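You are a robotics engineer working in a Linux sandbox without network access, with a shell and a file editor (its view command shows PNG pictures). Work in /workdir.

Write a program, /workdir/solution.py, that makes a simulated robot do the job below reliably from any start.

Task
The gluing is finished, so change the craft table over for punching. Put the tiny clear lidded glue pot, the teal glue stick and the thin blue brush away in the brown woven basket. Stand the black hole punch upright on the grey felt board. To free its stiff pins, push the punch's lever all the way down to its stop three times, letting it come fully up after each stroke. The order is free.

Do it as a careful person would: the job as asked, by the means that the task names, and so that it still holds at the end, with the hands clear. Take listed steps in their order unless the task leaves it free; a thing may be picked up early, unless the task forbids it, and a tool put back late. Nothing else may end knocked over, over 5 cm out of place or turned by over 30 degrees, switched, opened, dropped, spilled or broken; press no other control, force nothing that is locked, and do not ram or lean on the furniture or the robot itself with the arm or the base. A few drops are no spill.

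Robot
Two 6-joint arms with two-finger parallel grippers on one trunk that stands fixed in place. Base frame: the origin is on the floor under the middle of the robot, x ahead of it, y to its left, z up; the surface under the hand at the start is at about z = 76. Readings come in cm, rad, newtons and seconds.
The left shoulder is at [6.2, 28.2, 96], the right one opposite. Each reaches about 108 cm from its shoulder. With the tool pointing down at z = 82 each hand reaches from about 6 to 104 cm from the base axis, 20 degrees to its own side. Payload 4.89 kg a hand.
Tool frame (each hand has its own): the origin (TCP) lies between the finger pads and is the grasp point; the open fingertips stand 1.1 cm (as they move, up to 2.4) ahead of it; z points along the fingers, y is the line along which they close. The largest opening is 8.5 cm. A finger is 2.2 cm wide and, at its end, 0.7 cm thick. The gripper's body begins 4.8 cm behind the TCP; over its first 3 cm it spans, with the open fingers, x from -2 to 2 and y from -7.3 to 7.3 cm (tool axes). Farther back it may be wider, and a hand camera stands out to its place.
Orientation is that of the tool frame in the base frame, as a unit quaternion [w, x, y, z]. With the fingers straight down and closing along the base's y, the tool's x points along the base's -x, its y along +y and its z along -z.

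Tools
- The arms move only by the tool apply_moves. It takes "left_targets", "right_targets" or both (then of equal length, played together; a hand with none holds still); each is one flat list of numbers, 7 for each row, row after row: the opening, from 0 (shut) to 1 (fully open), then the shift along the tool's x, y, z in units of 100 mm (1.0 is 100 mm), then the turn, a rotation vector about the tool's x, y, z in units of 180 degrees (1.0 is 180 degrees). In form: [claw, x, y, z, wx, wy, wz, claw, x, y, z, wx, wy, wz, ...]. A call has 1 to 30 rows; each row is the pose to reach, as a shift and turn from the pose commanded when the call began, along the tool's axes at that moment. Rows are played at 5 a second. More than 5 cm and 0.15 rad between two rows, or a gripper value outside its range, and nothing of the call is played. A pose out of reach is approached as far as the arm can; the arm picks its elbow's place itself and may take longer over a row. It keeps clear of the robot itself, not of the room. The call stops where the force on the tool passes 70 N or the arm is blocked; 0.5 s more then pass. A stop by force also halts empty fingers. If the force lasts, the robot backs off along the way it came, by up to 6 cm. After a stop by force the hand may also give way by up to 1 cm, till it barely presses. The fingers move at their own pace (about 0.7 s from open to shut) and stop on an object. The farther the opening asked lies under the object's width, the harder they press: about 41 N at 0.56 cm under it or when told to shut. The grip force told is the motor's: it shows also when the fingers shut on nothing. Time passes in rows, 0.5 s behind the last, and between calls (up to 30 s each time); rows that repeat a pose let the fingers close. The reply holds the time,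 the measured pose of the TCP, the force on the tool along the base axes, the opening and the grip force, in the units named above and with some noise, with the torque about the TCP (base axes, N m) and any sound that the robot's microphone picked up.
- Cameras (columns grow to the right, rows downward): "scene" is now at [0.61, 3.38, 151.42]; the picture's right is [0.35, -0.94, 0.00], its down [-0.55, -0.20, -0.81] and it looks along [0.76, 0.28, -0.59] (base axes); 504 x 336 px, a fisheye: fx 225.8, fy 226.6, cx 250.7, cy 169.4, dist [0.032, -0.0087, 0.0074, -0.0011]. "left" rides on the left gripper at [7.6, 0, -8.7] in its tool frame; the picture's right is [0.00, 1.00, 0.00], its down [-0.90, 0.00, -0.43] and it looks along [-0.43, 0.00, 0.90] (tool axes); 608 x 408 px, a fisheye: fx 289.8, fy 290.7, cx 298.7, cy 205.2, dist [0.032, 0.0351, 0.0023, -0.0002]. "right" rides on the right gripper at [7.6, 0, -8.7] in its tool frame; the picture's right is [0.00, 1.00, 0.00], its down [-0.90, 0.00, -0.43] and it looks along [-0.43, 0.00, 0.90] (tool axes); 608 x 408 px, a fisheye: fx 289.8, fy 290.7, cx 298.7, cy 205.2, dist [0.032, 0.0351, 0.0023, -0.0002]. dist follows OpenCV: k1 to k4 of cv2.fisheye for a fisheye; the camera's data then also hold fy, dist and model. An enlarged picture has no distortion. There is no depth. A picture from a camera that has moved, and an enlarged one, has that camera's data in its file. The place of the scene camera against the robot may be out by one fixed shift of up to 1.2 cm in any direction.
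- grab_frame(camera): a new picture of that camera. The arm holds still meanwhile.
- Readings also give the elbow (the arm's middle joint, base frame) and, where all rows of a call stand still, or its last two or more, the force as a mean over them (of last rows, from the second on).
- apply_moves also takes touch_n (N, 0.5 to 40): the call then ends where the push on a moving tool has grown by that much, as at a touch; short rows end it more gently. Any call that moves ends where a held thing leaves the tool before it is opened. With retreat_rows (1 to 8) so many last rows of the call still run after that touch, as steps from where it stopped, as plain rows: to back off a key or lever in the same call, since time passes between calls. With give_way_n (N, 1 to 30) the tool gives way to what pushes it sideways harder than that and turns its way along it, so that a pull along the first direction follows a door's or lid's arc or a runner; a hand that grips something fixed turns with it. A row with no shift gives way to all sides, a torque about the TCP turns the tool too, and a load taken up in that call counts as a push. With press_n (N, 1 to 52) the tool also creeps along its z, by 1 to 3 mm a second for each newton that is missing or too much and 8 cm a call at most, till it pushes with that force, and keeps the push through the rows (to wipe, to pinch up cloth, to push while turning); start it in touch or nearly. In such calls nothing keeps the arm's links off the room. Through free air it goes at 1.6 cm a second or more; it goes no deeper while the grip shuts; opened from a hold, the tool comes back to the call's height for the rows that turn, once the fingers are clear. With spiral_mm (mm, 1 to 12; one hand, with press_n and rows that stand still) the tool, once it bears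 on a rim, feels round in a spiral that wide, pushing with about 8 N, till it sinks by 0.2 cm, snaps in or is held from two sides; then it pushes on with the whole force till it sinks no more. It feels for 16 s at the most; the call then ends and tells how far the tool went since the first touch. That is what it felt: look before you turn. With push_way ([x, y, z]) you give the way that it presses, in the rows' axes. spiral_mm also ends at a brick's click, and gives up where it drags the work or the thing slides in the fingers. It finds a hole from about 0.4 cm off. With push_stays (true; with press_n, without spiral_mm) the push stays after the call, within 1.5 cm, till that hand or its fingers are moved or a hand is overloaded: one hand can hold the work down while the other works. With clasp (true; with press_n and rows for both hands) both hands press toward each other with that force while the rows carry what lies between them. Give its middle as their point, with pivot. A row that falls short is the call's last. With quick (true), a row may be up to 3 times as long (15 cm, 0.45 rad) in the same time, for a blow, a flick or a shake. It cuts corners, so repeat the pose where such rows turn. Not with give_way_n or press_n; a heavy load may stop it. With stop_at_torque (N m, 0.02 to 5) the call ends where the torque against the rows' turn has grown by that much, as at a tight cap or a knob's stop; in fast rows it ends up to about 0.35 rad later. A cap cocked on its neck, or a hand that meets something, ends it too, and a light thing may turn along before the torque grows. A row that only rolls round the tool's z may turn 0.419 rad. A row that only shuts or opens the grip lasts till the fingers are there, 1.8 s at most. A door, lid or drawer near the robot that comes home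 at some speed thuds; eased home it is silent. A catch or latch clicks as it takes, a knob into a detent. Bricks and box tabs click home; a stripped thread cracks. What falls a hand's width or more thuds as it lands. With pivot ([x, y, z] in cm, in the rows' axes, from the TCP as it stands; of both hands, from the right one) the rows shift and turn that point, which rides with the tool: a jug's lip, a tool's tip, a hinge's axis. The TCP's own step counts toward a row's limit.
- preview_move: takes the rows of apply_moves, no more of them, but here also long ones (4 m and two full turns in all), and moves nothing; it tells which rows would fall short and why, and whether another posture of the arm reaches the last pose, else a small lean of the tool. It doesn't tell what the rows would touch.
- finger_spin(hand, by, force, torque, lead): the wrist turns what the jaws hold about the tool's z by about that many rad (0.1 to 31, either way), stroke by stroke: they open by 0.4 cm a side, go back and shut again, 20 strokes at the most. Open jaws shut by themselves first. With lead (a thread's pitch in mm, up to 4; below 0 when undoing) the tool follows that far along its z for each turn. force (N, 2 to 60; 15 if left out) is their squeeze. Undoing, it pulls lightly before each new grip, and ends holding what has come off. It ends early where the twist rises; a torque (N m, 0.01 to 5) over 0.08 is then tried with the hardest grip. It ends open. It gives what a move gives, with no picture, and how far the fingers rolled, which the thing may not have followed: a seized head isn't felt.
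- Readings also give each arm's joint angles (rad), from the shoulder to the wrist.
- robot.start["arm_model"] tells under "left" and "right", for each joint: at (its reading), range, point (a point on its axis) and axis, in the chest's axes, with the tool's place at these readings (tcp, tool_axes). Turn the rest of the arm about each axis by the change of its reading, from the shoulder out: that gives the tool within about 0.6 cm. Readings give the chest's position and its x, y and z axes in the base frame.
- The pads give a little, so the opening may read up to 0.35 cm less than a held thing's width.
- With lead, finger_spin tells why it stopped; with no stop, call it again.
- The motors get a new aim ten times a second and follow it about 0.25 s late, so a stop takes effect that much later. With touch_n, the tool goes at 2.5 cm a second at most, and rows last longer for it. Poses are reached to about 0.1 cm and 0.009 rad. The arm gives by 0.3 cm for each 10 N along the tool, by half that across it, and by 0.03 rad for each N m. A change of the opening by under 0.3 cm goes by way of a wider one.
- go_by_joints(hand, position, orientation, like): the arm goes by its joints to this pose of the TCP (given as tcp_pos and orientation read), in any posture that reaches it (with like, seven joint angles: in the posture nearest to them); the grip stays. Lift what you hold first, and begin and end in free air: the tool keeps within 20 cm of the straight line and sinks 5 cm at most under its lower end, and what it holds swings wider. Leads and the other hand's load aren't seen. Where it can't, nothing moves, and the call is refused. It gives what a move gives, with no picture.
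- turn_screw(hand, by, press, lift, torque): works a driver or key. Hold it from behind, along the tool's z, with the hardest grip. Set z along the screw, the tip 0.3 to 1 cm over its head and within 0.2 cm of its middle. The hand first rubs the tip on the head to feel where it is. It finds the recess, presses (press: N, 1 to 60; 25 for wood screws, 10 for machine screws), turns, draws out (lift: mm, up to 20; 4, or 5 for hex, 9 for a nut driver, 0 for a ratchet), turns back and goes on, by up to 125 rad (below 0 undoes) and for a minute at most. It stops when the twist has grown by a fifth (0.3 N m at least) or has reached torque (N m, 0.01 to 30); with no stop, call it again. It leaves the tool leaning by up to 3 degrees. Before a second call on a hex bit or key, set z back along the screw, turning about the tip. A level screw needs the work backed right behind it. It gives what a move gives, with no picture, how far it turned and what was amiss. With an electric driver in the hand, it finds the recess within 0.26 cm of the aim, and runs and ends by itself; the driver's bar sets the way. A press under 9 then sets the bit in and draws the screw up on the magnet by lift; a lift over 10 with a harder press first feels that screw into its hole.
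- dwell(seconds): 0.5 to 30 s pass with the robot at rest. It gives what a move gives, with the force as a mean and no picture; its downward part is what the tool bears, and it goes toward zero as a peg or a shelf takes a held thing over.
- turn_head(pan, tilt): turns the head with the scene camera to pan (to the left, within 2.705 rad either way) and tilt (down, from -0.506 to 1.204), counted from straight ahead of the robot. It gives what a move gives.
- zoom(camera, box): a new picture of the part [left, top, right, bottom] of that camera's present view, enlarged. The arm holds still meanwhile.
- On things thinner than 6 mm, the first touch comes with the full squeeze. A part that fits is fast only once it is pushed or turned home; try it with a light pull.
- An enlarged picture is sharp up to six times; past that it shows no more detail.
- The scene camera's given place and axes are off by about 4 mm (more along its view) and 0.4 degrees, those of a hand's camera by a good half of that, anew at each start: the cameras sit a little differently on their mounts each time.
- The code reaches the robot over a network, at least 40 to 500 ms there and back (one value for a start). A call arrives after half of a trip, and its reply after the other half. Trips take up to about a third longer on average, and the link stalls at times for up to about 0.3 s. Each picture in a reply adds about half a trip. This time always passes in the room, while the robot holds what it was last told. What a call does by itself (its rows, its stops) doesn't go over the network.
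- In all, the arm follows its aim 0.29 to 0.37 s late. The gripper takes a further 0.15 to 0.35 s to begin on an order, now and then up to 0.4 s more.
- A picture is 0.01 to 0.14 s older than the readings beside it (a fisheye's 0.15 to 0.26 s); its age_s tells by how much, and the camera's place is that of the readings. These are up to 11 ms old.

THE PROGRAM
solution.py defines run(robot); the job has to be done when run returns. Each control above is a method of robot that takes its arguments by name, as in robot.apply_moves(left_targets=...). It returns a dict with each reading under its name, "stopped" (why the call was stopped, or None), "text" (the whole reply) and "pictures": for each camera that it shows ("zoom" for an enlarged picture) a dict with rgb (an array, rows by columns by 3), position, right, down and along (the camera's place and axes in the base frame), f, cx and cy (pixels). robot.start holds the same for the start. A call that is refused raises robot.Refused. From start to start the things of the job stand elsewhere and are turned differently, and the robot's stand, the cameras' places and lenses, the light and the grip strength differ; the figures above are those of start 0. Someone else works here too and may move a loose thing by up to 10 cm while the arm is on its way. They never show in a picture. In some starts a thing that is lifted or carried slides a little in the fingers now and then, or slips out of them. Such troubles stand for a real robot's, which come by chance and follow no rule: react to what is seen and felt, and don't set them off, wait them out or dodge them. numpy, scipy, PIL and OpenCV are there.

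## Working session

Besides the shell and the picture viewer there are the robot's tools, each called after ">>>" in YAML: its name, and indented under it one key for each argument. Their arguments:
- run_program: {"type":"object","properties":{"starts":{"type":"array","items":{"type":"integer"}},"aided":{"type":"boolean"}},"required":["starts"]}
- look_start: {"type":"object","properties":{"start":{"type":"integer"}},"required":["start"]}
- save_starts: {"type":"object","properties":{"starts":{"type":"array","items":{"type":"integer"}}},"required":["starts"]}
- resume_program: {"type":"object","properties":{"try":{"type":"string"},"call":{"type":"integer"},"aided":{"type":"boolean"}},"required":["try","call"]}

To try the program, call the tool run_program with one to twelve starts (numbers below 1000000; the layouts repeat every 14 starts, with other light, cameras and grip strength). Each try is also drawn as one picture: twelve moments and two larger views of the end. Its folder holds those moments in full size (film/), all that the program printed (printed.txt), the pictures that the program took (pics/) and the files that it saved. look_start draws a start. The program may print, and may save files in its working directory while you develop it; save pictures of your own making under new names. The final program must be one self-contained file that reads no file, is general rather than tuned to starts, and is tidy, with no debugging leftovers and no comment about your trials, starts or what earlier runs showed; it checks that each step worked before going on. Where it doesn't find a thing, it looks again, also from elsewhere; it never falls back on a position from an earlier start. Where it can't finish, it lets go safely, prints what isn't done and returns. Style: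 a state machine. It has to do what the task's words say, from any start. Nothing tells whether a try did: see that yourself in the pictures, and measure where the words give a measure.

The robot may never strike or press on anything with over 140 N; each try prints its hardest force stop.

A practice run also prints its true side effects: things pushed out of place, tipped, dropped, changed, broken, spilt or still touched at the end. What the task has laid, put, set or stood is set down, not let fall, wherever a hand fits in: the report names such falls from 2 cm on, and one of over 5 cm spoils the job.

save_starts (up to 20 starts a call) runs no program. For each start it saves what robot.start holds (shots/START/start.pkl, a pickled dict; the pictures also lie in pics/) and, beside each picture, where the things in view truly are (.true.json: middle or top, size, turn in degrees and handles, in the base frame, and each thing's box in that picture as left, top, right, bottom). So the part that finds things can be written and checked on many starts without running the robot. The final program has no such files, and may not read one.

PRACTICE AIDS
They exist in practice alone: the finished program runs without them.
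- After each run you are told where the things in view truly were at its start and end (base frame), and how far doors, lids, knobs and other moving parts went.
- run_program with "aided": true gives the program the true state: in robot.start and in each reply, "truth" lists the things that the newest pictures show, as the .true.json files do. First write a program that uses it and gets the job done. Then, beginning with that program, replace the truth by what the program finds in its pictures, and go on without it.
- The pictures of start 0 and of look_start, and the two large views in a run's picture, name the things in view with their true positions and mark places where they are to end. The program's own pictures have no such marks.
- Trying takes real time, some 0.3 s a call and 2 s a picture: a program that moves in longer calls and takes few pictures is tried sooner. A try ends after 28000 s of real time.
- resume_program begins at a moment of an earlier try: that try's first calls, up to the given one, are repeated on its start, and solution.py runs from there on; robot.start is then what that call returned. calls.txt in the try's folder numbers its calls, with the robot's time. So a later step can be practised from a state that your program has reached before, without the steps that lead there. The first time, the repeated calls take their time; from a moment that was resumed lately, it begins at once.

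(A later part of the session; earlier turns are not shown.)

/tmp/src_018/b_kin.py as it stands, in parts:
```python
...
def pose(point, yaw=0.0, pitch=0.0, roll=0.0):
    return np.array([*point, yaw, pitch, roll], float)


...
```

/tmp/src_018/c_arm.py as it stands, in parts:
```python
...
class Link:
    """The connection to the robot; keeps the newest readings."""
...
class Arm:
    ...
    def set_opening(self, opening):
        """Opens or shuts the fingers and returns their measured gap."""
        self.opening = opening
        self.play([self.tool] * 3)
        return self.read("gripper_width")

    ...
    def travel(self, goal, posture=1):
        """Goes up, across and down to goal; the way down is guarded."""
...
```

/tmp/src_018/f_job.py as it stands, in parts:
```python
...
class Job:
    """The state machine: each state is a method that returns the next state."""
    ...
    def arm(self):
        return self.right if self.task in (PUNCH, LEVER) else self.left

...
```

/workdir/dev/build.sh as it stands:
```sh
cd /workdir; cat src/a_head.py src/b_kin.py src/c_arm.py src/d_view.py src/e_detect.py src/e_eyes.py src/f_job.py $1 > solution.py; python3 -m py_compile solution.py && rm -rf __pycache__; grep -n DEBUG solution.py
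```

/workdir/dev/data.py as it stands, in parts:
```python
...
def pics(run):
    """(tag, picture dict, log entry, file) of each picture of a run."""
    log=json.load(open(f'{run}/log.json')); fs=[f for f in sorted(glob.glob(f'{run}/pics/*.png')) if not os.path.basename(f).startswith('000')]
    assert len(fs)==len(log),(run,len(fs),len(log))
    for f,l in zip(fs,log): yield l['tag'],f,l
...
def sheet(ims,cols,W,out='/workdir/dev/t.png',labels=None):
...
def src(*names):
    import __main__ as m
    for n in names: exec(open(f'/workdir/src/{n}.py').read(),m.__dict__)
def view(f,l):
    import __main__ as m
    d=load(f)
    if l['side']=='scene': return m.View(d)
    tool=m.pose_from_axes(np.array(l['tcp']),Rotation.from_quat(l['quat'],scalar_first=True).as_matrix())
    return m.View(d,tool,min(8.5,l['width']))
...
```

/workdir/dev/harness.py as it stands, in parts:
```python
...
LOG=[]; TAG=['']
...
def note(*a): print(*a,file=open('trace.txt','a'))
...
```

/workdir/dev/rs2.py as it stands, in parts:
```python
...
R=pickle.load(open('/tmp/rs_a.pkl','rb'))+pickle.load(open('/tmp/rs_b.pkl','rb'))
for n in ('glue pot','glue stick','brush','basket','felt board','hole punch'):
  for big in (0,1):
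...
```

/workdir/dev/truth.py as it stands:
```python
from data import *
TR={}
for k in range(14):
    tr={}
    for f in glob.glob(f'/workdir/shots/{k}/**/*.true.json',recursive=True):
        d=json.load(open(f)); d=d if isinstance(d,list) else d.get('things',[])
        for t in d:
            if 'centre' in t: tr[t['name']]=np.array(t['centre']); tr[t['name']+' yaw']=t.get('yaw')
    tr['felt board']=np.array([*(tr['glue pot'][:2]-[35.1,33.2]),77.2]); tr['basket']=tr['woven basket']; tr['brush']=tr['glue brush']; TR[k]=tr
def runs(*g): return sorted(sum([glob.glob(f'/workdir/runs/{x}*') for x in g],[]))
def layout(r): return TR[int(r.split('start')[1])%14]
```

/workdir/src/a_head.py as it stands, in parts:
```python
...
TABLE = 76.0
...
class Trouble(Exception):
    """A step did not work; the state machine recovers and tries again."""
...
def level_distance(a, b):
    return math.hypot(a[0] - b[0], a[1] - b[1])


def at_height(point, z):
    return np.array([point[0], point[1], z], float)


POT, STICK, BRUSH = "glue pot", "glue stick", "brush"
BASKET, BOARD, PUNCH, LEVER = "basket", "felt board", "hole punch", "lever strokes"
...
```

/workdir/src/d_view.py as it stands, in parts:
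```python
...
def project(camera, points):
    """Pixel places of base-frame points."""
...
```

>>> run_program:
  starts: [1,2,3,4]
  aided: true

```text
start 1: the program ran to its end; ended at 301 s after 211 calls; force stops 0; side effects: none; picture: runs/019_start1/film.png
truly, at the start (base frame, cm): glue stick middle [64.4, 2.1, 80.8], turned -117.0 degrees; woven basket middle [44.4, 28.7, 83.3], turned 97.0 degrees; glue pot middle [84.1, 29.2, 77.2], turned -178.0 degrees; glue brush middle [78.4, 9.5, 76.6], turned 32.0 degrees; hole punch middle [38.8, -45.9, 77.9], turned 107.0 degrees; felt ironing board top [49.0, -4.0, 77.2], turned -90.0 degrees; hole punch lever middle [39.8, -45.6, 81.8], turned to -0.0 degrees (shut 0.0, open 16.0); basket handle middle [37.3, 27.6, 88.6], turned to 97.0 degrees (shut -97.0, open 97.0); felt ironing board middle [49.0, -4.0, 76.6], turned -90.0 degrees
truly, at the end (base frame, cm): glue stick middle [45.3, 28.3, 78.0], turned 153.0 degrees; woven basket middle [44.4, 28.7, 83.3], turned 97.0 degrees; glue pot middle [47.9, 28.0, 77.7], turned -172.0 degrees; glue brush middle [43.4, 30.3, 82.4], turned 119.0 degrees; hole punch middle [38.8, -45.9, 77.9], turned 107.0 degrees; felt ironing board top [49.0, -4.0, 77.2], turned -90.0 degrees; hole punch lever middle [39.8, -45.6, 81.8], turned to -0.0 degrees (shut 0.0, open 16.0); basket handle middle [37.3, 27.6, 88.6], turned to 97.0 degrees (shut -97.0, open 97.0); glue pot lid middle [47.8, 28.0, 78.8], turned to -0.0 degrees (shut 0.0, open 150.0)
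truly, parts that move: hole punch lever turns from 0 (shut) to 16 (open) degrees: -0 at the start, -0 to -0 on the way, -0 at the end; basket handle turns from -97 (shut) to 97 (open) degrees: 97 at the start, 97 to 97 on the way, 97 at the end; glue pot lid turns from 0 (shut) to 150 (open) degrees: -0 at the start, -0 to -0 on the way, -0 at the end
glue pot: the left hand touched something on its way
glue stick: dropped by the test
brush: dropped by the test
All done.

start 2: the program ran to its end; ended at 372 s after 218 calls; force stops 0; side effects: none; picture: runs/019_start2/film.png
truly, at the start (base frame, cm): glue stick middle [74.2, 10.0, 80.8], turned 42.0 degrees; woven basket middle [62.6, 30.9, 83.3], turned 47.0 degrees; glue pot middle [94.1, 24.2, 77.2], turned -178.0 degrees; glue brush middle [88.3, 4.5, 76.6], turned 32.0 degrees; hole punch middle [56.0, -51.6, 77.9], turned 80.0 degrees; felt ironing board top [59.0, -9.0, 77.2], turned -90.0 degrees; hole punch lever middle [57.0, -51.8, 81.8], turned to -0.0 degrees (shut 0.0, open 16.0); basket handle middle [57.2, 35.7, 88.6], turned to 97.0 degrees (shut -97.0, open 97.0)
truly, at the end (base frame, cm): glue stick middle [63.0, 31.1, 78.0], turned -8.0 degrees; woven basket middle [62.6, 30.9, 83.3], turned 47.0 degrees; glue pot middle [65.6, 30.6, 77.7], turned -180.0 degrees; glue brush middle [64.8, 31.2, 83.0], turned -30.0 degrees; hole punch middle [56.0, -51.6, 77.9], turned 80.0 degrees; felt ironing board top [59.0, -9.0, 77.2], turned -90.0 degrees; hole punch lever middle [57.0, -51.8, 81.8], turned to -0.0 degrees (shut 0.0, open 16.0); basket handle middle [57.2, 35.7, 88.6], turned to 97.0 degrees (shut -97.0, open 97.0); glue pot lid middle [65.6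, 30.6, 78.8], turned to -0.0 degrees (shut 0.0, open 150.0)
truly, parts that move: hole punch lever turns from 0 (shut) to 16 (open) degrees: -0 at the start, -0 to -0 on the way, -0 at the end; basket handle turns from -97 (shut) to 97 (open) degrees: 97 at the start, 97 to 97 on the way, 97 at the end; glue pot lid turns from 0 (shut) to 150 (open) degrees: -0 at the start, -0 to -0 on the way, -0 at the end
   [stop] 51.8 stopped in row 3 (left hand): the arm was blocked (forearm on something outside); the commanded pose is now the measured one
glue pot: stopped in row 3 (left hand): the arm was blocked (forearm on something outside); the commanded pose is now the measured one
glue stick: dropped by the test
brush: dropped by the test
All done.

start 3: the program ran to its end; ended at 353 s after 222 calls; force stops 0; side effects: glue stick was let fall 4 cm into its place; picture: runs/019_start3/film.png
truly, at the start (base frame, cm): glue stick middle [64.0, -0.8, 80.8], turned -175.0 degrees; woven basket middle [55.2, 27.5, 83.3], turned -4.0 degrees; glue pot middle [84.1, 24.2, 77.2], turned -178.0 degrees; glue brush middle [78.3, 4.5, 76.6], turned 32.0 degrees; hole punch middle [49.4, -59.9, 77.9], turned 157.0 degrees; felt ironing board top [49.0, -9.0, 77.2], turned -90.0 degrees; hole punch lever middle [49.8, -59.0, 81.8], turned to -0.0 degrees (shut 0.0, open 16.0); basket handle middle [55.5, 34.7, 88.6], turned to 97.0 degrees (shut -97.0, open 97.0)
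truly, at the end (base frame, cm): glue stick middle [56.4, 14.8, 77.3], turned 86.0 degrees; woven basket middle [55.0, 28.1, 83.3], turned -5.0 degrees; glue pot middle [57.4, 28.1, 77.7], turned -176.0 degrees; glue brush middle [56.8, 28.9, 82.6], turned 31.0 degrees; hole punch middle [49.4, -59.9, 77.9], turned 157.0 degrees; felt ironing board top [49.0, -9.0, 77.2], turned -90.0 degrees; hole punch lever middle [49.8, -59.0, 81.8], turned to -0.0 degrees (shut 0.0, open 16.0); basket handle middle [55.5, 35.3, 88.6], turned to 97.0 degrees (shut -97.0, open 97.0); glue pot lid middle [57.4, 28.1, 78.8], turned to -0.0 degrees (shut 0.0, open 150.0)
truly, parts that move: hole punch lever turns from 0 (shut) to 16 (open) degrees: -0 at the start, -0 to -0 on the way, -0 at the end; basket handle turns from -97 (shut) to 97 (open) degrees: 97 at the start, 97 to 97 on the way, 97 at the end; glue pot lid turns from 0 (shut) to 150 (open) degrees: -0 at the start, -0 to -0 on the way, -0 at the end
   [stop] 49.7 stopped in row 3 (left hand): the arm was blocked (forearm on something outside); the commanded pose is now the measured one
glue pot: stopped in row 3 (left hand): the arm was blocked (forearm on something outside); the commanded pose is now the measured one
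glue stick: dropped by the test
glue stick: there is no room for the hand
glue stick: there is no room for the hand
glue stick: there is no room for the hand
glue stick: there is no room for the hand
brush: dropped by the test
Not done: glue stick

start 4: the program ran to its end; ended at 375 s after 225 calls; force stops 0; side effects: none; picture: runs/019_start4/film.png
truly, at the start (base frame, cm): glue stick middle [68.1, 0.0, 80.8], turned 143.0 degrees; woven basket middle [63.2, 32.8, 83.3], turned 1.0 degrees; glue pot middle [89.1, 29.2, 77.2], turned -178.0 degrees; glue brush middle [83.4, 9.5, 76.6], turned 32.0 degrees; hole punch middle [49.7, -51.4, 77.9], turned 69.0 degrees; felt ironing board top [54.0, -4.0, 77.2], turned -90.0 degrees; hole punch lever middle [50.6, -51.8, 81.8], turned to -0.0 degrees (shut 0.0, open 16.0); basket handle middle [62.8, 40.0, 88.6], turned to 97.0 degrees (shut -97.0, open 97.0)
truly, at the end (base frame, cm): glue stick middle [64.0, 33.2, 77.9], turned -162.0 degrees; woven basket middle [63.3, 32.7, 83.3], turned 1.0 degrees; glue pot middle [66.7, 32.8, 77.7], turned -178.0 degrees; glue brush middle [63.5, 34.8, 82.9], turned 93.0 degrees; hole punch middle [49.7, -51.4, 77.9], turned 69.0 degrees; felt ironing board top [54.0, -4.0, 77.2], turned -90.0 degrees; hole punch lever middle [50.6, -51.8, 81.8], turned to -0.0 degrees (shut 0.0, open 16.0); basket handle middle [62.9, 40.0, 88.6], turned to 97.0 degrees (shut -97.0, open 97.0); glue pot lid middle [66.6, 32.8, 78.9], turned to 0.0 degrees (shut 0.0, open 150.0)
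truly, parts that move: hole punch lever turns from 0 (shut) to 16 (open) degrees: -0 at the start, -0 to -0 on the way, -0 at the end; basket handle turns from -97 (shut) to 97 (open) degrees: 97 at the start, 97 to 97 on the way, 97 at the end; glue pot lid turns from 0 (shut) to 150 (open) degrees: -0 at the start, -0 to -0 on the way, 0 at the end
   [stop] 64.3 stopped in row 3 (left hand): the arm was blocked (forearm on something outside); the commanded pose is now the measured one
glue pot: stopped in row 3 (left hand): the arm was blocked (forearm on something outside); the commanded pose is now the measured one
glue stick: dropped by the test
brush: dropped by the test
All done.
```

```bash
cd /workdir; cat > dev/drop2.py <<'E'


# ---- drop test
_n=[0]; _carry=Job.carry_thing; _home=[]
def carry_thing(self):
    if _n[0]>=4: return _carry(self)
    _n[0]+=1; arm=self.left; self.troubles[POT]=0; self.link.calls_left=500
    rng=np.random.default_rng(int(self.link.readings['clock']*10))
    if not _home: _home.append(arm.tool[:3].copy())
    basket=self.eyes.known[BASKET].centre
    while True:
        p=_home[0]+(at_height(basket,_home[0][2])-_home[0])*rng.uniform(0,.6)+[rng.uniform(-7,7),rng.uniform(-9,9),0]
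        if level_distance(p,basket)>16 and level_distance(p,_home[0])>3: break
    arm.travel(pose(at_height(p,TABLE+(19.8 if _n[0]%2==0 else 8)),0,0)); arm.load=None; arm.set_opening(4.0); arm.set_opening(0.)
    raise Trouble('dropped by the test')
Job.carry_thing=carry_thing
_init=Job.__init__
def init(self,robot):
    _init(self,robot); self.open_tasks=[POT]; self.eyes.is_in_basket=lambda name:_n[0]>=4 and not self.troubles[POT]
Job.__init__=init
_c2=Link.call
def call2(self,control,**a):
    r=_c2(self,control,**a)
    if control=='zoom':
        t={x['name']:x for x in r.get('truth',[])}; LOG[-1]['truth']=t; json.dump(LOG,open('log.json','w'))
        note('        truth',[(k,t[k].get('centre')) for k in t if 'pot' in k])
    return r
Link.call=call2
E
sh dev/build.sh "dev/harness.py dev/drop2.py"
```

```text
(no output)
```

>>> run_program:
  starts: [5,6,7,8]
  aided: true

```text
start 5: the program ran to its end; ended at 188 s after 105 calls; force stops 0; side effects: glue pot was let fall 4 cm into its place; picture: runs/020_start5/film.png
truly, at the start (base frame, cm): glue stick middle [67.3, 13.6, 80.8], turned -70.0 degrees; woven basket middle [52.8, 40.6, 83.3], turned 140.0 degrees; glue pot middle [89.1, 34.2, 77.2], turned -178.0 degrees; glue brush middle [83.4, 14.5, 76.6], turned 32.0 degrees; hole punch middle [47.1, -46.0, 77.9], turned -145.0 degrees; felt ironing board top [54.0, 1.0, 77.2], turned -90.0 degrees; hole punch lever middle [46.5, -45.2, 81.8], turned to -0.0 degrees (shut 0.0, open 16.0); basket handle middle [48.3, 34.9, 88.6], turned to 97.0 degrees (shut -97.0, open 97.0)
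truly, at the end (base frame, cm): glue stick middle [67.3, 13.6, 80.8], turned -70.0 degrees; woven basket middle [52.8, 40.6, 83.3], turned 140.0 degrees; glue pot middle [69.5, 32.9, 77.0], turned -174.0 degrees; glue brush middle [83.4, 14.5, 76.6], turned 32.0 degrees; hole punch middle [47.1, -46.0, 77.9], turned -145.0 degrees; felt ironing board top [54.0, 1.0, 77.2], turned -90.0 degrees; hole punch lever middle [46.5, -45.2, 81.8], turned to -0.0 degrees (shut 0.0, open 16.0); basket handle middle [48.3, 34.9, 88.6], turned to 97.0 degrees (shut -97.0, open 97.0)
truly, parts that move: hole punch lever turns from 0 (shut) to 16 (open) degrees: -0 at the start, -0 to -0 on the way, -0 at the end; basket handle turns from -97 (shut) to 97 (open) degrees: 97 at the start, 97 to 97 on the way, 97 at the end; glue pot lid turns from 0 (shut) to 150 (open) degrees: -0 at the start, -0 to -0 on the way, -0 at the end
glue pot: dropped by the test
glue pot: it is no longer where it was
glue pot: it is no longer where it was
glue pot: it is no longer where it was
glue pot: it is no longer where it was
Not done: glue pot

start 6: the program ran to its end; ended at 288 s after 210 calls; force stops 0; side effects: glue pot was dropped, not set down; glue pot was let fall 16 cm into its place; picture: runs/020_start6/film.png
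truly, at the start (base frame, cm): glue stick middle [47.2, 15.5, 80.8], turned -114.0 degrees; woven basket middle [57.0, 30.0, 83.3], turned 180.0 degrees; glue pot middle [89.1, 29.2, 77.2], turned -178.0 degrees; glue brush middle [83.4, 9.5, 76.6], turned 32.0 degrees; hole punch middle [59.2, -41.5, 77.9], turned 131.0 degrees; felt ironing board top [54.0, -4.0, 77.2], turned -90.0 degrees; hole punch lever middle [60.0, -40.8, 81.8], turned to -0.0 degrees (shut 0.0, open 16.0); basket handle middle [57.2, 22.8, 88.6], turned to 97.0 degrees (shut -97.0, open 97.0)
truly, at the end (base frame, cm): glue stick middle [47.2, 15.5, 80.8], turned -114.0 degrees; woven basket middle [57.0, 30.0, 83.3], turned 180.0 degrees; glue pot middle [76.6, 29.7, 77.2], turned -177.0 degrees; glue brush middle [83.4, 9.5, 76.6], turned 32.0 degrees; hole punch middle [59.2, -41.5, 77.9], turned 131.0 degrees; felt ironing board top [54.0, -4.0, 77.2], turned -90.0 degrees; hole punch lever middle [60.0, -40.8, 81.8], turned to -0.0 degrees (shut 0.0, open 16.0); basket handle middle [57.2, 22.8, 88.6], turned to 97.0 degrees (shut -97.0, open 97.0)
truly, parts that move: hole punch lever turns from 0 (shut) to 16 (open) degrees: -0 at the start, -0 to -0 on the way, -0 at the end; basket handle turns from -97 (shut) to 97 (open) degrees: 97 at the start, 97 to 97 on the way, 97 at the end; glue pot lid turns from 0 (shut) to 150 (open) degrees: -0 at the start, -0 to 0.1 on the way, 0 at the end
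glue pot: dropped by the test
glue pot: dropped by the test
glue pot: dropped by the test
glue pot: dropped by the test
glue pot: the glue pot is nowhere to be seen
glue pot: the glue pot is nowhere to be seen
Not done: glue pot

start 7: the program ran to its end; ended at 168 s after 123 calls; force stops 0; side effects: glue pot was dropped, not set down; glue pot was let fall 16 cm into its place; picture: runs/020_start7/film.png
truly, at the start (base frame, cm): glue stick middle [73.8, 26.1, 80.8], turned -177.0 degrees; woven basket middle [56.0, 33.0, 83.3], turned -18.0 degrees; glue pot middle [89.1, 29.2, 77.2], turned -178.0 degrees; glue brush middle [83.4, 9.5, 76.6], turned 32.0 degrees; hole punch middle [46.1, -28.2, 77.9], turned -158.0 degrees; felt ironing board top [54.0, -4.0, 77.2], turned -90.0 degrees; hole punch lever middle [45.7, -27.3, 81.8], turned to -0.0 degrees (shut 0.0, open 16.0); basket handle middle [58.1, 39.9, 88.6], turned to 97.0 degrees (shut -97.0, open 97.0)
truly, at the end (base frame, cm): glue stick middle [73.8, 26.1, 80.8], turned -177.0 degrees; woven basket middle [56.0, 33.0, 83.3], turned -18.0 degrees; glue pot middle [87.5, 32.2, 77.1], turned 20.0 degrees; glue brush middle [83.4, 9.5, 76.6], turned 32.0 degrees; hole punch middle [46.1, -28.2, 77.9], turned -158.0 degrees; felt ironing board top [54.0, -4.0, 77.2], turned -90.0 degrees; hole punch lever middle [45.7, -27.3, 81.8], turned to -0.0 degrees (shut 0.0, open 16.0); basket handle middle [58.1, 39.9, 88.6], turned to 97.0 degrees (shut -97.0, open 97.0)
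truly, parts that move: hole punch lever turns from 0 (shut) to 16 (open) degrees: -0 at the start, -0 to -0 on the way, -0 at the end; basket handle turns from -97 (shut) to 97 (open) degrees: 97 at the start, 97 to 97 on the way, 97 at the end; glue pot lid turns from 0 (shut) to 150 (open) degrees: -0 at the start, -0 to -0 on the way, -0 at the end
glue pot: dropped by the test
glue pot: dropped by the test
glue pot: it is no longer where it was
glue pot: it is no longer where it was
glue pot: it is no longer where it was
glue pot: it is no longer where it was
Not done: glue pot

start 8: the program ran to its end; ended at 284 s after 154 calls; force stops 0; side effects: glue pot was let fall 3 cm into its place; picture: runs/020_start8/film.png
truly, at the start (base frame, cm): glue stick middle [70.9, 2.6, 80.8], turned -54.0 degrees; woven basket middle [54.3, 21.0, 83.3], turned 85.0 degrees; glue pot middle [89.1, 24.2, 77.2], turned -178.0 degrees; glue brush middle [83.3, 4.5, 76.6], turned 32.0 degrees; hole punch middle [55.9, -51.7, 77.9], turned -108.0 degrees; felt ironing board top [54.0, -9.0, 77.2], turned -90.0 degrees; hole punch lever middle [54.9, -51.4, 81.8], turned to -0.0 degrees (shut 0.0, open 16.0); basket handle middle [47.1, 21.5, 88.6], turned to 97.0 degrees (shut -97.0, open 97.0); felt ironing board middle [54.0, -9.0, 76.6], turned -90.0 degrees
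truly, at the end (base frame, cm): glue stick middle [70.9, 2.6, 80.8], turned -54.0 degrees; woven basket middle [54.3, 21.0, 83.3], turned 85.0 degrees; glue pot middle [83.6, 27.9, 77.1], turned -154.0 degrees; glue brush middle [83.3, 4.5, 76.6], turned 32.0 degrees; hole punch middle [55.9, -51.7, 77.9], turned -108.0 degrees; felt ironing board top [54.0, -9.0, 77.2], turned -90.0 degrees; hole punch lever middle [54.9, -51.4, 81.8], turned to -0.0 degrees (shut 0.0, open 16.0); basket handle middle [47.1, 21.5, 88.6], turned to 97.0 degrees (shut -97.0, open 97.0)
truly, parts that move: hole punch lever turns from 0 (shut) to 16 (open) degrees: -0 at the start, -0 to -0 on the way, -0 at the end; basket handle turns from -97 (shut) to 97 (open) degrees: 97 at the start, 97 to 97 on the way, 97 at the end; glue pot lid turns from 0 (shut) to 150 (open) degrees: -0 at the start, -0 to -0 on the way, -0 at the end
glue pot: dropped by the test
glue pot: dropped by the test
glue pot: dropped by the test
glue pot: it is no longer where it was
glue pot: it is no longer where it was
glue pot: it is no longer where it was
glue pot: it is no longer where it was
Not done: glue pot
```

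```bash
cd /workdir; for s in 5 6 7 8; do echo == $s; grep -v "^ *[0-9]* basket" runs/020_start$s/trace.txt | grep -E "truth|glue pot \[\(" | paste - - | sed -e "s/'U', //g; s/truth//; s/'glue pot', //; s/, ('glue pot lid.*)\]  */ /" | cut -c1-170 | head -24; done
```

```text
== 5
         [([89.1, 34.2, 77.2])]	        truth [('glue pot', [89.1, 34.2, 77.2]), ('glue pot lid', [89.0, 34.2, 78.3])]
       1 glue pot [([68.15, 12.7, 77.05], 0.88), ([69.4, 29.5, 77.05], 0.88)]	         [([89.1, 34.2, 77.2]), ('glue pot lid', [89.0, 34.2, 78.3])]
       2 glue pot [([89.1, 33.75, 77.05], 1.89), ([94.35, 18.55, 77.05], 0.95)]	         [([89.1, 34.2, 77.2]), ('glue pot lid', [89.0, 34.2, 78.3])]
       3 glue pot [([89.15, 34.05, 77.05], 1.81), ([89.55, 31.1, 77.05], 0.81)]	         [([89.1, 34.2, 77.2]), ('glue pot lid', [89.0, 34.2, 78.3])]
       4 glue pot [([89.1, 34.1, 77.05], 1.98), ([90.95, 32.75, 77.05], 0.87)]	         [([69.5, 32.9, 77.0]), ('glue pot lid', [69.4, 32.9, 78.1])]
       5 glue pot [([69.63, 32.75, 77.05], 1.84), ([70.03, 30.15, 77.05], 0.82)]	         [([69.5, 32.9, 77.0]), ('glue pot lid', [69.4, 32.9, 78.1])]
       6 glue pot [([69.78, 32.85, 77.05], 1.06), ([71.93, 32.6, 77.05], 0.61)]	         [([69.5, 32.9, 77.0]), ('glue pot lid', [69.4, 32.9, 78.1])]
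       7 glue pot [([69.58, 32.7, 77.05], 1.86), ([70.03, 30.1, 77.05], 0.8)]	         [([69.5, 32.9, 77.0]), ('glue pot lid', [69.4, 32.9, 78.1])]
       8 glue pot [([69.58, 33.1, 77.05], 1.07), ([71.88, 32.6, 77.05], 0.61)]	         [([69.5, 32.9, 77.0]), ('glue pot lid', [69.4, 32.9, 78.1])]
       9 glue pot [([69.58, 32.7, 77.05], 1.85), ([70.03, 30.1, 77.05], 0.81)]	         [([69.5, 32.9, 77.0]), ('glue pot lid', [69.4, 32.9, 78.1])]
       10 glue pot [([69.63, 33.1, 77.05], 1.06), ([71.93, 32.65, 77.05], 0.59)]	         [([69.5, 32.9, 77.0]), ('glue pot lid', [69.4, 32.9, 78.1])]
       11 glue pot [([69.58, 32.7, 77.05], 1.86), ([70.03, 30.1, 77.05], 0.81)]	         [([69.5, 32.9, 77.0]), ('glue pot lid', [69.4, 32.9, 78.1])]
       12 glue pot [([69.63, 33.1, 77.05], 1.08), ([71.88, 32.6, 77.05], 0.59)]	
== 6
         [([89.1, 29.2, 77.2])]	        truth [('glue pot', [89.1, 29.2, 77.2])]
       1 glue pot [([62.5, 46.9, 77.05], 1.04), ([44.35, 29.65, 77.05], 0.97)]	         [([89.1, 29.2, 77.2]), ('glue pot lid', [89.0, 29.2, 78.3])]
       2 glue pot [([88.95, 29.15, 77.05], 1.92), ([93.9, 41.25, 77.05], 1.05)]	         [([89.1, 29.2, 77.2]), ('glue pot lid', [89.0, 29.2, 78.3])]
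       3 glue pot [([89.05, 29.2, 77.05], 2.23), ([92.1, 29.45, 77.05], 0.79)]	         [([89.1, 29.2, 77.2]), ('glue pot lid', [89.0, 29.2, 78.3])]
       4 glue pot [([89.05, 29.15, 77.05], 2.24), ([91.7, 29.3, 77.05], 0.93)]	         [([77.2, 28.8, 77.0]), ('glue pot lid', [77.2, 28.8, 78.1])]
       5 glue pot [([77.23, 28.81, 77.05], 2.35), ([70.53, 25.31, 77.05], 0.88)]	         [([77.2, 28.8, 77.0]), ('glue pot lid', [77.2, 28.8, 78.1])]
       6 glue pot [([77.48, 29.06, 77.05], 1.45), ([75.18, 29.26, 77.05], 0.68)]	         [([76.2, 30.4, 77.0]), ('glue pot lid', [76.2, 30.4, 78.1])]
       7 glue pot [([76.18, 30.37, 77.05], 2.41), ([70.48, 25.42, 77.05], 0.87)]	         [([76.2, 30.4, 77.0]), ('glue pot lid', [76.2, 30.4, 78.1])]
       8 glue pot [([76.48, 30.62, 77.05], 1.55), ([78.38, 32.92, 77.05], 0.75)]	         [([77.7, 28.6, 77.0]), ('glue pot lid', [77.7, 28.7, 78.1])]
       9 glue pot [([77.69, 28.58, 77.05], 2.44), ([70.54, 25.23, 77.05], 0.84)]	         [([77.7, 28.6, 77.0]), ('glue pot lid', [77.7, 28.7, 78.1])]
       10 glue pot [([77.64, 28.83, 77.05], 2.04), ([80.19, 32.73, 77.05], 0.69)]	         [([76.6, 29.7, 77.2]), ('glue pot lid', [75.5, 29.7, 77.4])]
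       11 glue pot [([70.66, 25.38, 77.05], 0.87), ([88.46, 25.88, 77.05], 0.77)]	         [([76.6, 29.7, 77.2]), ('glue pot lid', [75.5, 29.7, 77.4])]
       12 glue pot [([93.85, 41.2, 77.05], 1.0), ([64.6, 27.4, 77.05], 0.97)]	         [([76.6, 29.7, 77.2]), ('glue pot lid', [75.5, 29.7, 77.4])]
       13 glue pot [([108.35, 57.95, 77.05], 1.07), ([80.65, 58.1, 77.05], 1.05)]	         [([76.6, 29.7, 77.2]), ('glue pot lid', [75.5, 29.7, 77.4])]
       14 glue pot [([62.6, 46.85, 77.05], 1.09), ([44.35, 29.7, 77.05], 0.98)]	         [([76.6, 29.7, 77.2])]
       15 glue pot [([80.1, 58.4, 77.05], 1.16), ([62.75, 48.05, 77.05], 1.1)]	         [([76.6, 29.7, 77.2])]
       16 glue pot [([77.75, 55.05, 77.05], 0.81), ([84.6, 54.95, 77.05], 0.8)]	         [([76.6, 29.7, 77.2])]
       17 glue pot [([69.5, 54.45, 77.05], 0.78), ([63.05, 47.95, 77.05], 0.77)]	         [([76.6, 29.7, 77.2])]
       18 glue pot [([46.6, 16.4, 77.05], 1.01), ([62.5, 17.7, 77.05], 0.98)]	         [([76.6, 29.7, 77.2])]
       19 glue pot [([79.7, -27.15, 77.05], 1.08), ([93.95, 8.6, 77.05], 0.86)]	         [([76.6, 29.7, 77.2]), ('glue pot lid', [75.5, 29.7, 77.4])]
       20 glue pot [([70.71, 25.33, 77.05], 0.86), ([88.51, 25.88, 77.05], 0.76)]	         [([76.6, 29.7, 77.2]), ('glue pot lid', [75.5, 29.7, 77.4])]
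       21 glue pot [([93.85, 41.2, 77.05], 1.03), ([64.55, 27.45, 77.05], 0.96)]	         [([76.6, 29.7, 77.2]), ('glue pot lid', [75.5, 29.7, 77.4])]
       22 glue pot [([108.3, 58.0, 77.05], 1.16), ([64.5, 22.1, 77.05], 1.11)]	         [([76.6, 29.7, 77.2])]
       23 glue pot [([111.65, 54.8, 77.05], 0.87), ([118.15, 47.5, 77.05], 0.83)]	         [([76.6, 29.7, 77.2]), ('glue pot lid', [75.5, 29.7, 77.4])]
== 7
         [([89.1, 29.2, 77.2])]	        truth [('glue pot', [89.1, 29.2, 77.2])]
       1 glue pot [([45.45, 28.95, 77.05], 1.03), ([46.65, 44.05, 77.05], 0.93)]	         [([89.1, 29.2, 77.2]), ('glue pot lid', [89.0, 29.2, 78.3])]
       2 glue pot [([89.25, 29.0, 77.05], 1.86), ([94.7, 13.6, 77.05], 0.98)]	         [([89.1, 29.2, 77.2]), ('glue pot lid', [89.0, 29.2, 78.3])]
       3 glue pot [([89.1, 29.1, 77.05], 1.82), ([89.5, 26.0, 77.05], 0.74)]	         [([89.1, 29.2, 77.2]), ('glue pot lid', [89.0, 29.2, 78.3])]
       4 glue pot [([89.15, 29.1, 77.05], 1.66), ([91.9, 29.2, 77.05], 0.86)]	         [([75.7, 31.9, 77.0]), ('glue pot lid', [75.6, 31.9, 78.1])]
       5 glue pot [([75.72, 31.77, 77.05], 1.72), ([70.37, 25.32, 77.05], 0.75)]	         [([75.7, 31.9, 77.0]), ('glue pot lid', [75.6, 31.9, 78.1])]
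       6 glue pot [([75.97, 32.07, 77.05], 1.71), ([78.37, 31.32, 77.05], 0.87)]	         [([87.5, 32.2, 77.1]), ('glue pot lid', [87.6, 32.2, 78.3])]
       7 glue pot [([87.61, 32.03, 77.05], 1.34), ([81.51, 41.73, 77.05], 0.78)]	         [([87.5, 32.2, 77.1]), ('glue pot lid', [87.6, 32.2, 78.3])]
       8 glue pot [([87.51, 32.08, 77.05], 1.14), ([92.36, 31.23, 77.05], 0.72)]	         [([87.5, 32.2, 77.1]), ('glue pot lid', [87.6, 32.2, 78.3])]
       9 glue pot [([87.51, 32.03, 77.05], 1.36), ([92.66, 31.23, 77.05], 0.75)]	         [([87.5, 32.2, 77.1]), ('glue pot lid', [87.6, 32.2, 78.3])]
       10 glue pot [([87.51, 32.08, 77.05], 1.12), ([92.31, 31.28, 77.05], 0.7)]	         [([87.5, 32.2, 77.1]), ('glue pot lid', [87.6, 32.2, 78.3])]
       11 glue pot [([87.51, 32.03, 77.05], 1.38), ([92.66, 31.23, 77.05], 0.78)]	         [([87.5, 32.2, 77.1]), ('glue pot lid', [87.6, 32.2, 78.3])]
       12 glue pot [([87.51, 32.08, 77.05], 1.12), ([92.31, 31.23, 77.05], 0.73)]	         [([87.5, 32.2, 77.1]), ('glue pot lid', [87.6, 32.2, 78.3])]
       13 glue pot [([87.56, 32.08, 77.05], 1.38), ([92.21, 34.18, 77.05], 0.77)]	         [([87.5, 32.2, 77.1]), ('glue pot lid', [87.6, 32.2, 78.3])]
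       14 glue pot [([87.51, 32.08, 77.05], 1.1), ([91.91, 34.13, 77.05], 0.71)]	
== 8
         [([89.1, 24.2, 77.2])]	        truth [('glue pot', [89.1, 24.2, 77.2]), ('glue pot lid', [89.0, 24.2, 78.3])]
       1 glue pot [([62.45, 42.3, 77.05], 1.16), ([62.5, 38.6, 77.05], 1.01)]	         [([89.1, 24.2, 77.2]), ('glue pot lid', [89.0, 24.2, 78.3])]
       2 glue pot [([62.8, 43.1, 77.05], 0.83), ([69.35, 49.65, 77.05], 0.79)]	         [([89.1, 24.2, 77.2]), ('glue pot lid', [89.0, 24.2, 78.3])]
       3 glue pot [([88.8, 24.3, 77.05], 1.66), ([90.85, 40.5, 77.05], 1.01)]	         [([89.1, 24.2, 77.2]), ('glue pot lid', [89.0, 24.2, 78.3])]
       4 glue pot [([88.8, 24.4, 77.05], 1.87), ([91.65, 24.6, 77.05], 0.82)]	         [([89.1, 24.2, 77.2]), ('glue pot lid', [89.0, 24.2, 78.3])]
       5 glue pot [([88.8, 24.45, 77.05], 1.92), ([91.45, 24.6, 77.05], 0.9)]	         [([87.7, 28.1, 77.1]), ('glue pot lid', [87.7, 28.1, 78.3])]
       6 glue pot [([87.47, 28.32, 77.05], 1.69), ([91.82, 24.72, 77.05], 0.87)]	         [([87.7, 28.1, 77.1]), ('glue pot lid', [87.7, 28.1, 78.3])]
       7 glue pot [([87.42, 28.37, 77.05], 1.46), ([91.32, 29.67, 77.05], 0.78)]	         [([70.9, 23.2, 77.0]), ('glue pot lid', [70.8, 23.2, 78.1])]
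       8 glue pot [([70.68, 23.41, 77.05], 1.65), ([69.78, 20.46, 77.05], 0.91)]	         [([70.9, 23.2, 77.0]), ('glue pot lid', [70.8, 23.2, 78.1])]
       9 glue pot [([70.83, 23.56, 77.05], 1.73), ([69.78, 20.86, 77.05], 0.81)]	         [([83.6, 27.9, 77.1]), ('glue pot lid', [83.5, 27.9, 78.3])]
       10 glue pot [([83.36, 28.09, 77.05], 1.43), ([77.66, 26.99, 77.05], 0.84)]	         [([83.6, 27.9, 77.1]), ('glue pot lid', [83.5, 27.9, 78.3])]
       11 glue pot [([82.41, 28.19, 77.05], 1.17), ([81.71, 31.39, 77.05], 0.69)]	         [([83.6, 27.9, 77.1]), ('glue pot lid', [83.5, 27.9, 78.3])]
       12 glue pot [([83.36, 28.09, 77.05], 1.36), ([77.66, 27.04, 77.05], 0.82)]	         [([83.6, 27.9, 77.1]), ('glue pot lid', [83.5, 27.9, 78.3])]
       13 glue pot [([82.46, 28.19, 77.05], 1.15), ([81.76, 31.34, 77.05], 0.68)]	         [([83.6, 27.9, 77.1]), ('glue pot lid', [83.5, 27.9, 78.3])]
       14 glue pot [([83.36, 28.09, 77.05], 1.42), ([91.71, 24.74, 77.05], 0.84)]	         [([83.6, 27.9, 77.1]), ('glue pot lid', [83.5, 27.9, 78.3])]
       15 glue pot [([82.46, 28.19, 77.05], 1.17), ([81.71, 31.39, 77.05], 0.68)]	         [([83.6, 27.9, 77.1]), ('glue pot lid', [83.5, 27.9, 78.3])]
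       16 glue pot [([83.36, 28.09, 77.05], 1.39), ([91.71, 24.74, 77.05], 0.83)]	         [([83.6, 27.9, 77.1]), ('glue pot lid', [83.5, 27.9, 78.3])]
       17 glue pot [([82.41, 28.19, 77.05], 1.16), ([81.71, 31.39, 77.05], 0.67)]	
```

```bash
cd /workdir/dev; cat > v3.py <<'E'
from truth import *; import sys
src('a_head','b_kin','c_arm','d_view','e_detect')
ims=[];lab=[]
for s,idx in ((5,(5,6)),(6,(6,10,11,12)),(7,(7,8)),(8,(7,10,11,9))):
    P=list(pics(f'/workdir/runs/020_start{s}'))
    for i in idx:
        tag,f,l=P[i]; t=np.array(l['truth']['glue pot']['centre'])
        v=view(f,l); px=project(v.camera,t).astype(int); h=int(v.camera['f']*3/np.linalg.norm(v.eye-t))
        ims.append(v.camera['rgb'][max(0,px[1]-h):px[1]+h,max(0,px[0]-h):px[0]+h]); lab.append(f'{s} {i} {np.linalg.norm(v.eye-t):.0f}cm')
sheet(ims,4,300,labels=lab)
E
python3 v3.py
```

```text
(no output)
```

View /workdir/dev/t.png

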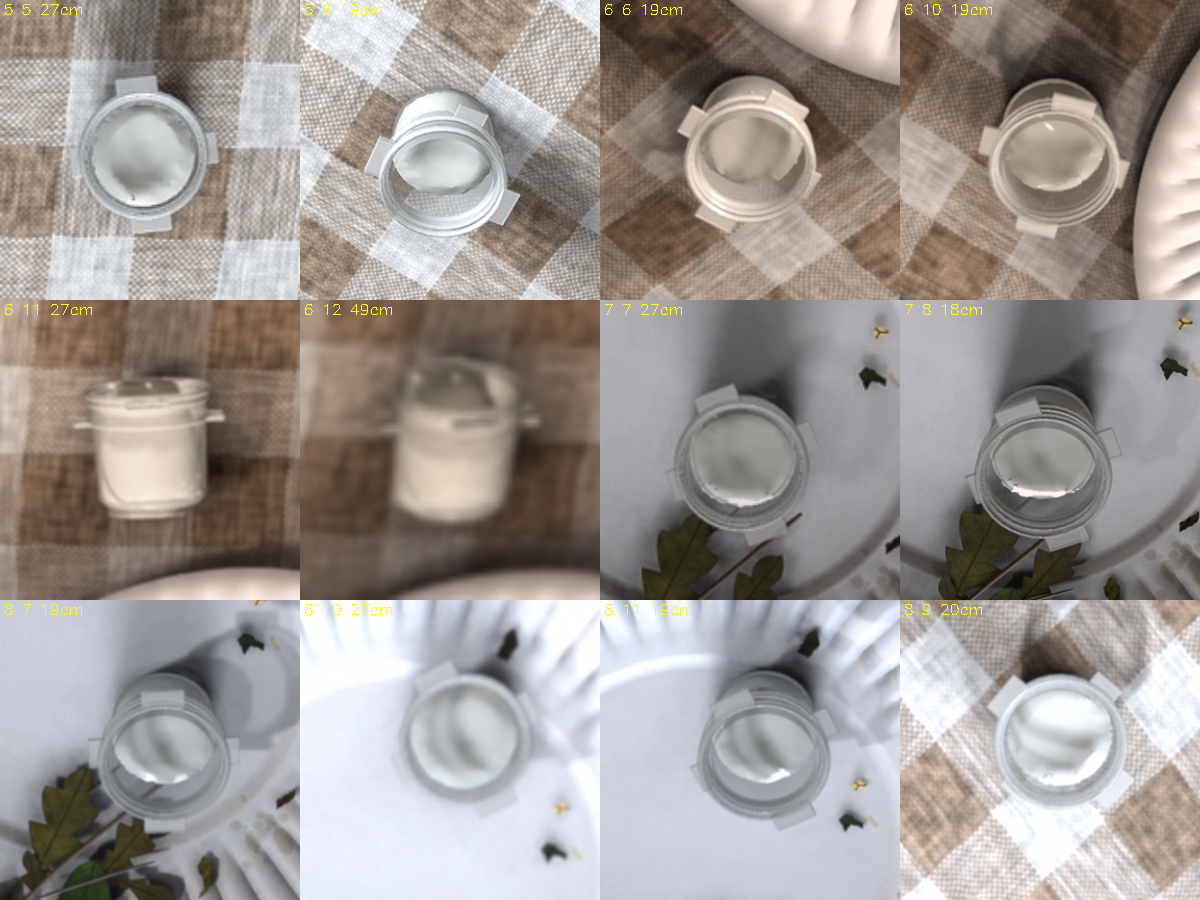

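```bash
cd /workdir/dev; cat > rs3.py <<'E'
from truth import *; import re,ast
E={}
for r in runs('011','012','018'):
    L=layout(r); tag=''; last={}
    for l in open(r+'/trace.txt'):
        m=re.match(r'\s+(\d+) (\D+) (\[.*\])',l)
        if not m: tag=l.split()[3]; continue
        S=ast.literal_eval(m[3])
        if m[2] in('glue pot','glue stick','brush') and S:
            e=np.array(S[0][0][:2])-L[m[2]][:2]
            if m[2]=='brush': a=np.radians(32); e=np.array([e@[np.cos(a),np.sin(a)],e@[-np.sin(a),np.cos(a)]])
            if tag=='find_thing': last[m[2]]=e
            if tag=='approach_thing' and m[2] in last: E.setdefault(m[2],[]).append([last.pop(m[2]),e])
for n,e in E.items():
    e=np.array(e); 
    for k,x in (('above',e[:,0]),('hover',e[:,1]),('mean',e.mean(1))): print(n,k,len(x),'mean',x.mean(0),'sd',x.std(0),'max',np.abs(x).max(0))
E
python3 rs3.py
```

```text
glue pot above 28 mean [0.05 0.03] sd [0.14 0.15] max [0.35 0.35]
glue pot hover 28 mean [0.04 0.02] sd [0.15 0.15] max [0.4  0.35]
glue pot mean 28 mean [0.05 0.03] sd [0.14 0.15] max [0.38 0.35]
glue stick above 29 mean [ 0.08 -0.01] sd [0.17 0.15] max [0.44 0.3 ]
glue stick hover 29 mean [ 0.26 -0.03] sd [0.18 0.13] max [0.72 0.31]
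glue stick mean 29 mean [ 0.17 -0.02] sd [0.17 0.14] max [0.58 0.28]
brush above 28 mean [ 0.1  -0.04] sd [0.19 0.13] max [0.52 0.29]
brush hover 28 mean [-0.22 -0.  ] sd [0.16 0.14] max [0.47 0.34]
brush mean 28 mean [-0.06 -0.02] sd [0.13 0.08] max [0.3  0.17]
```

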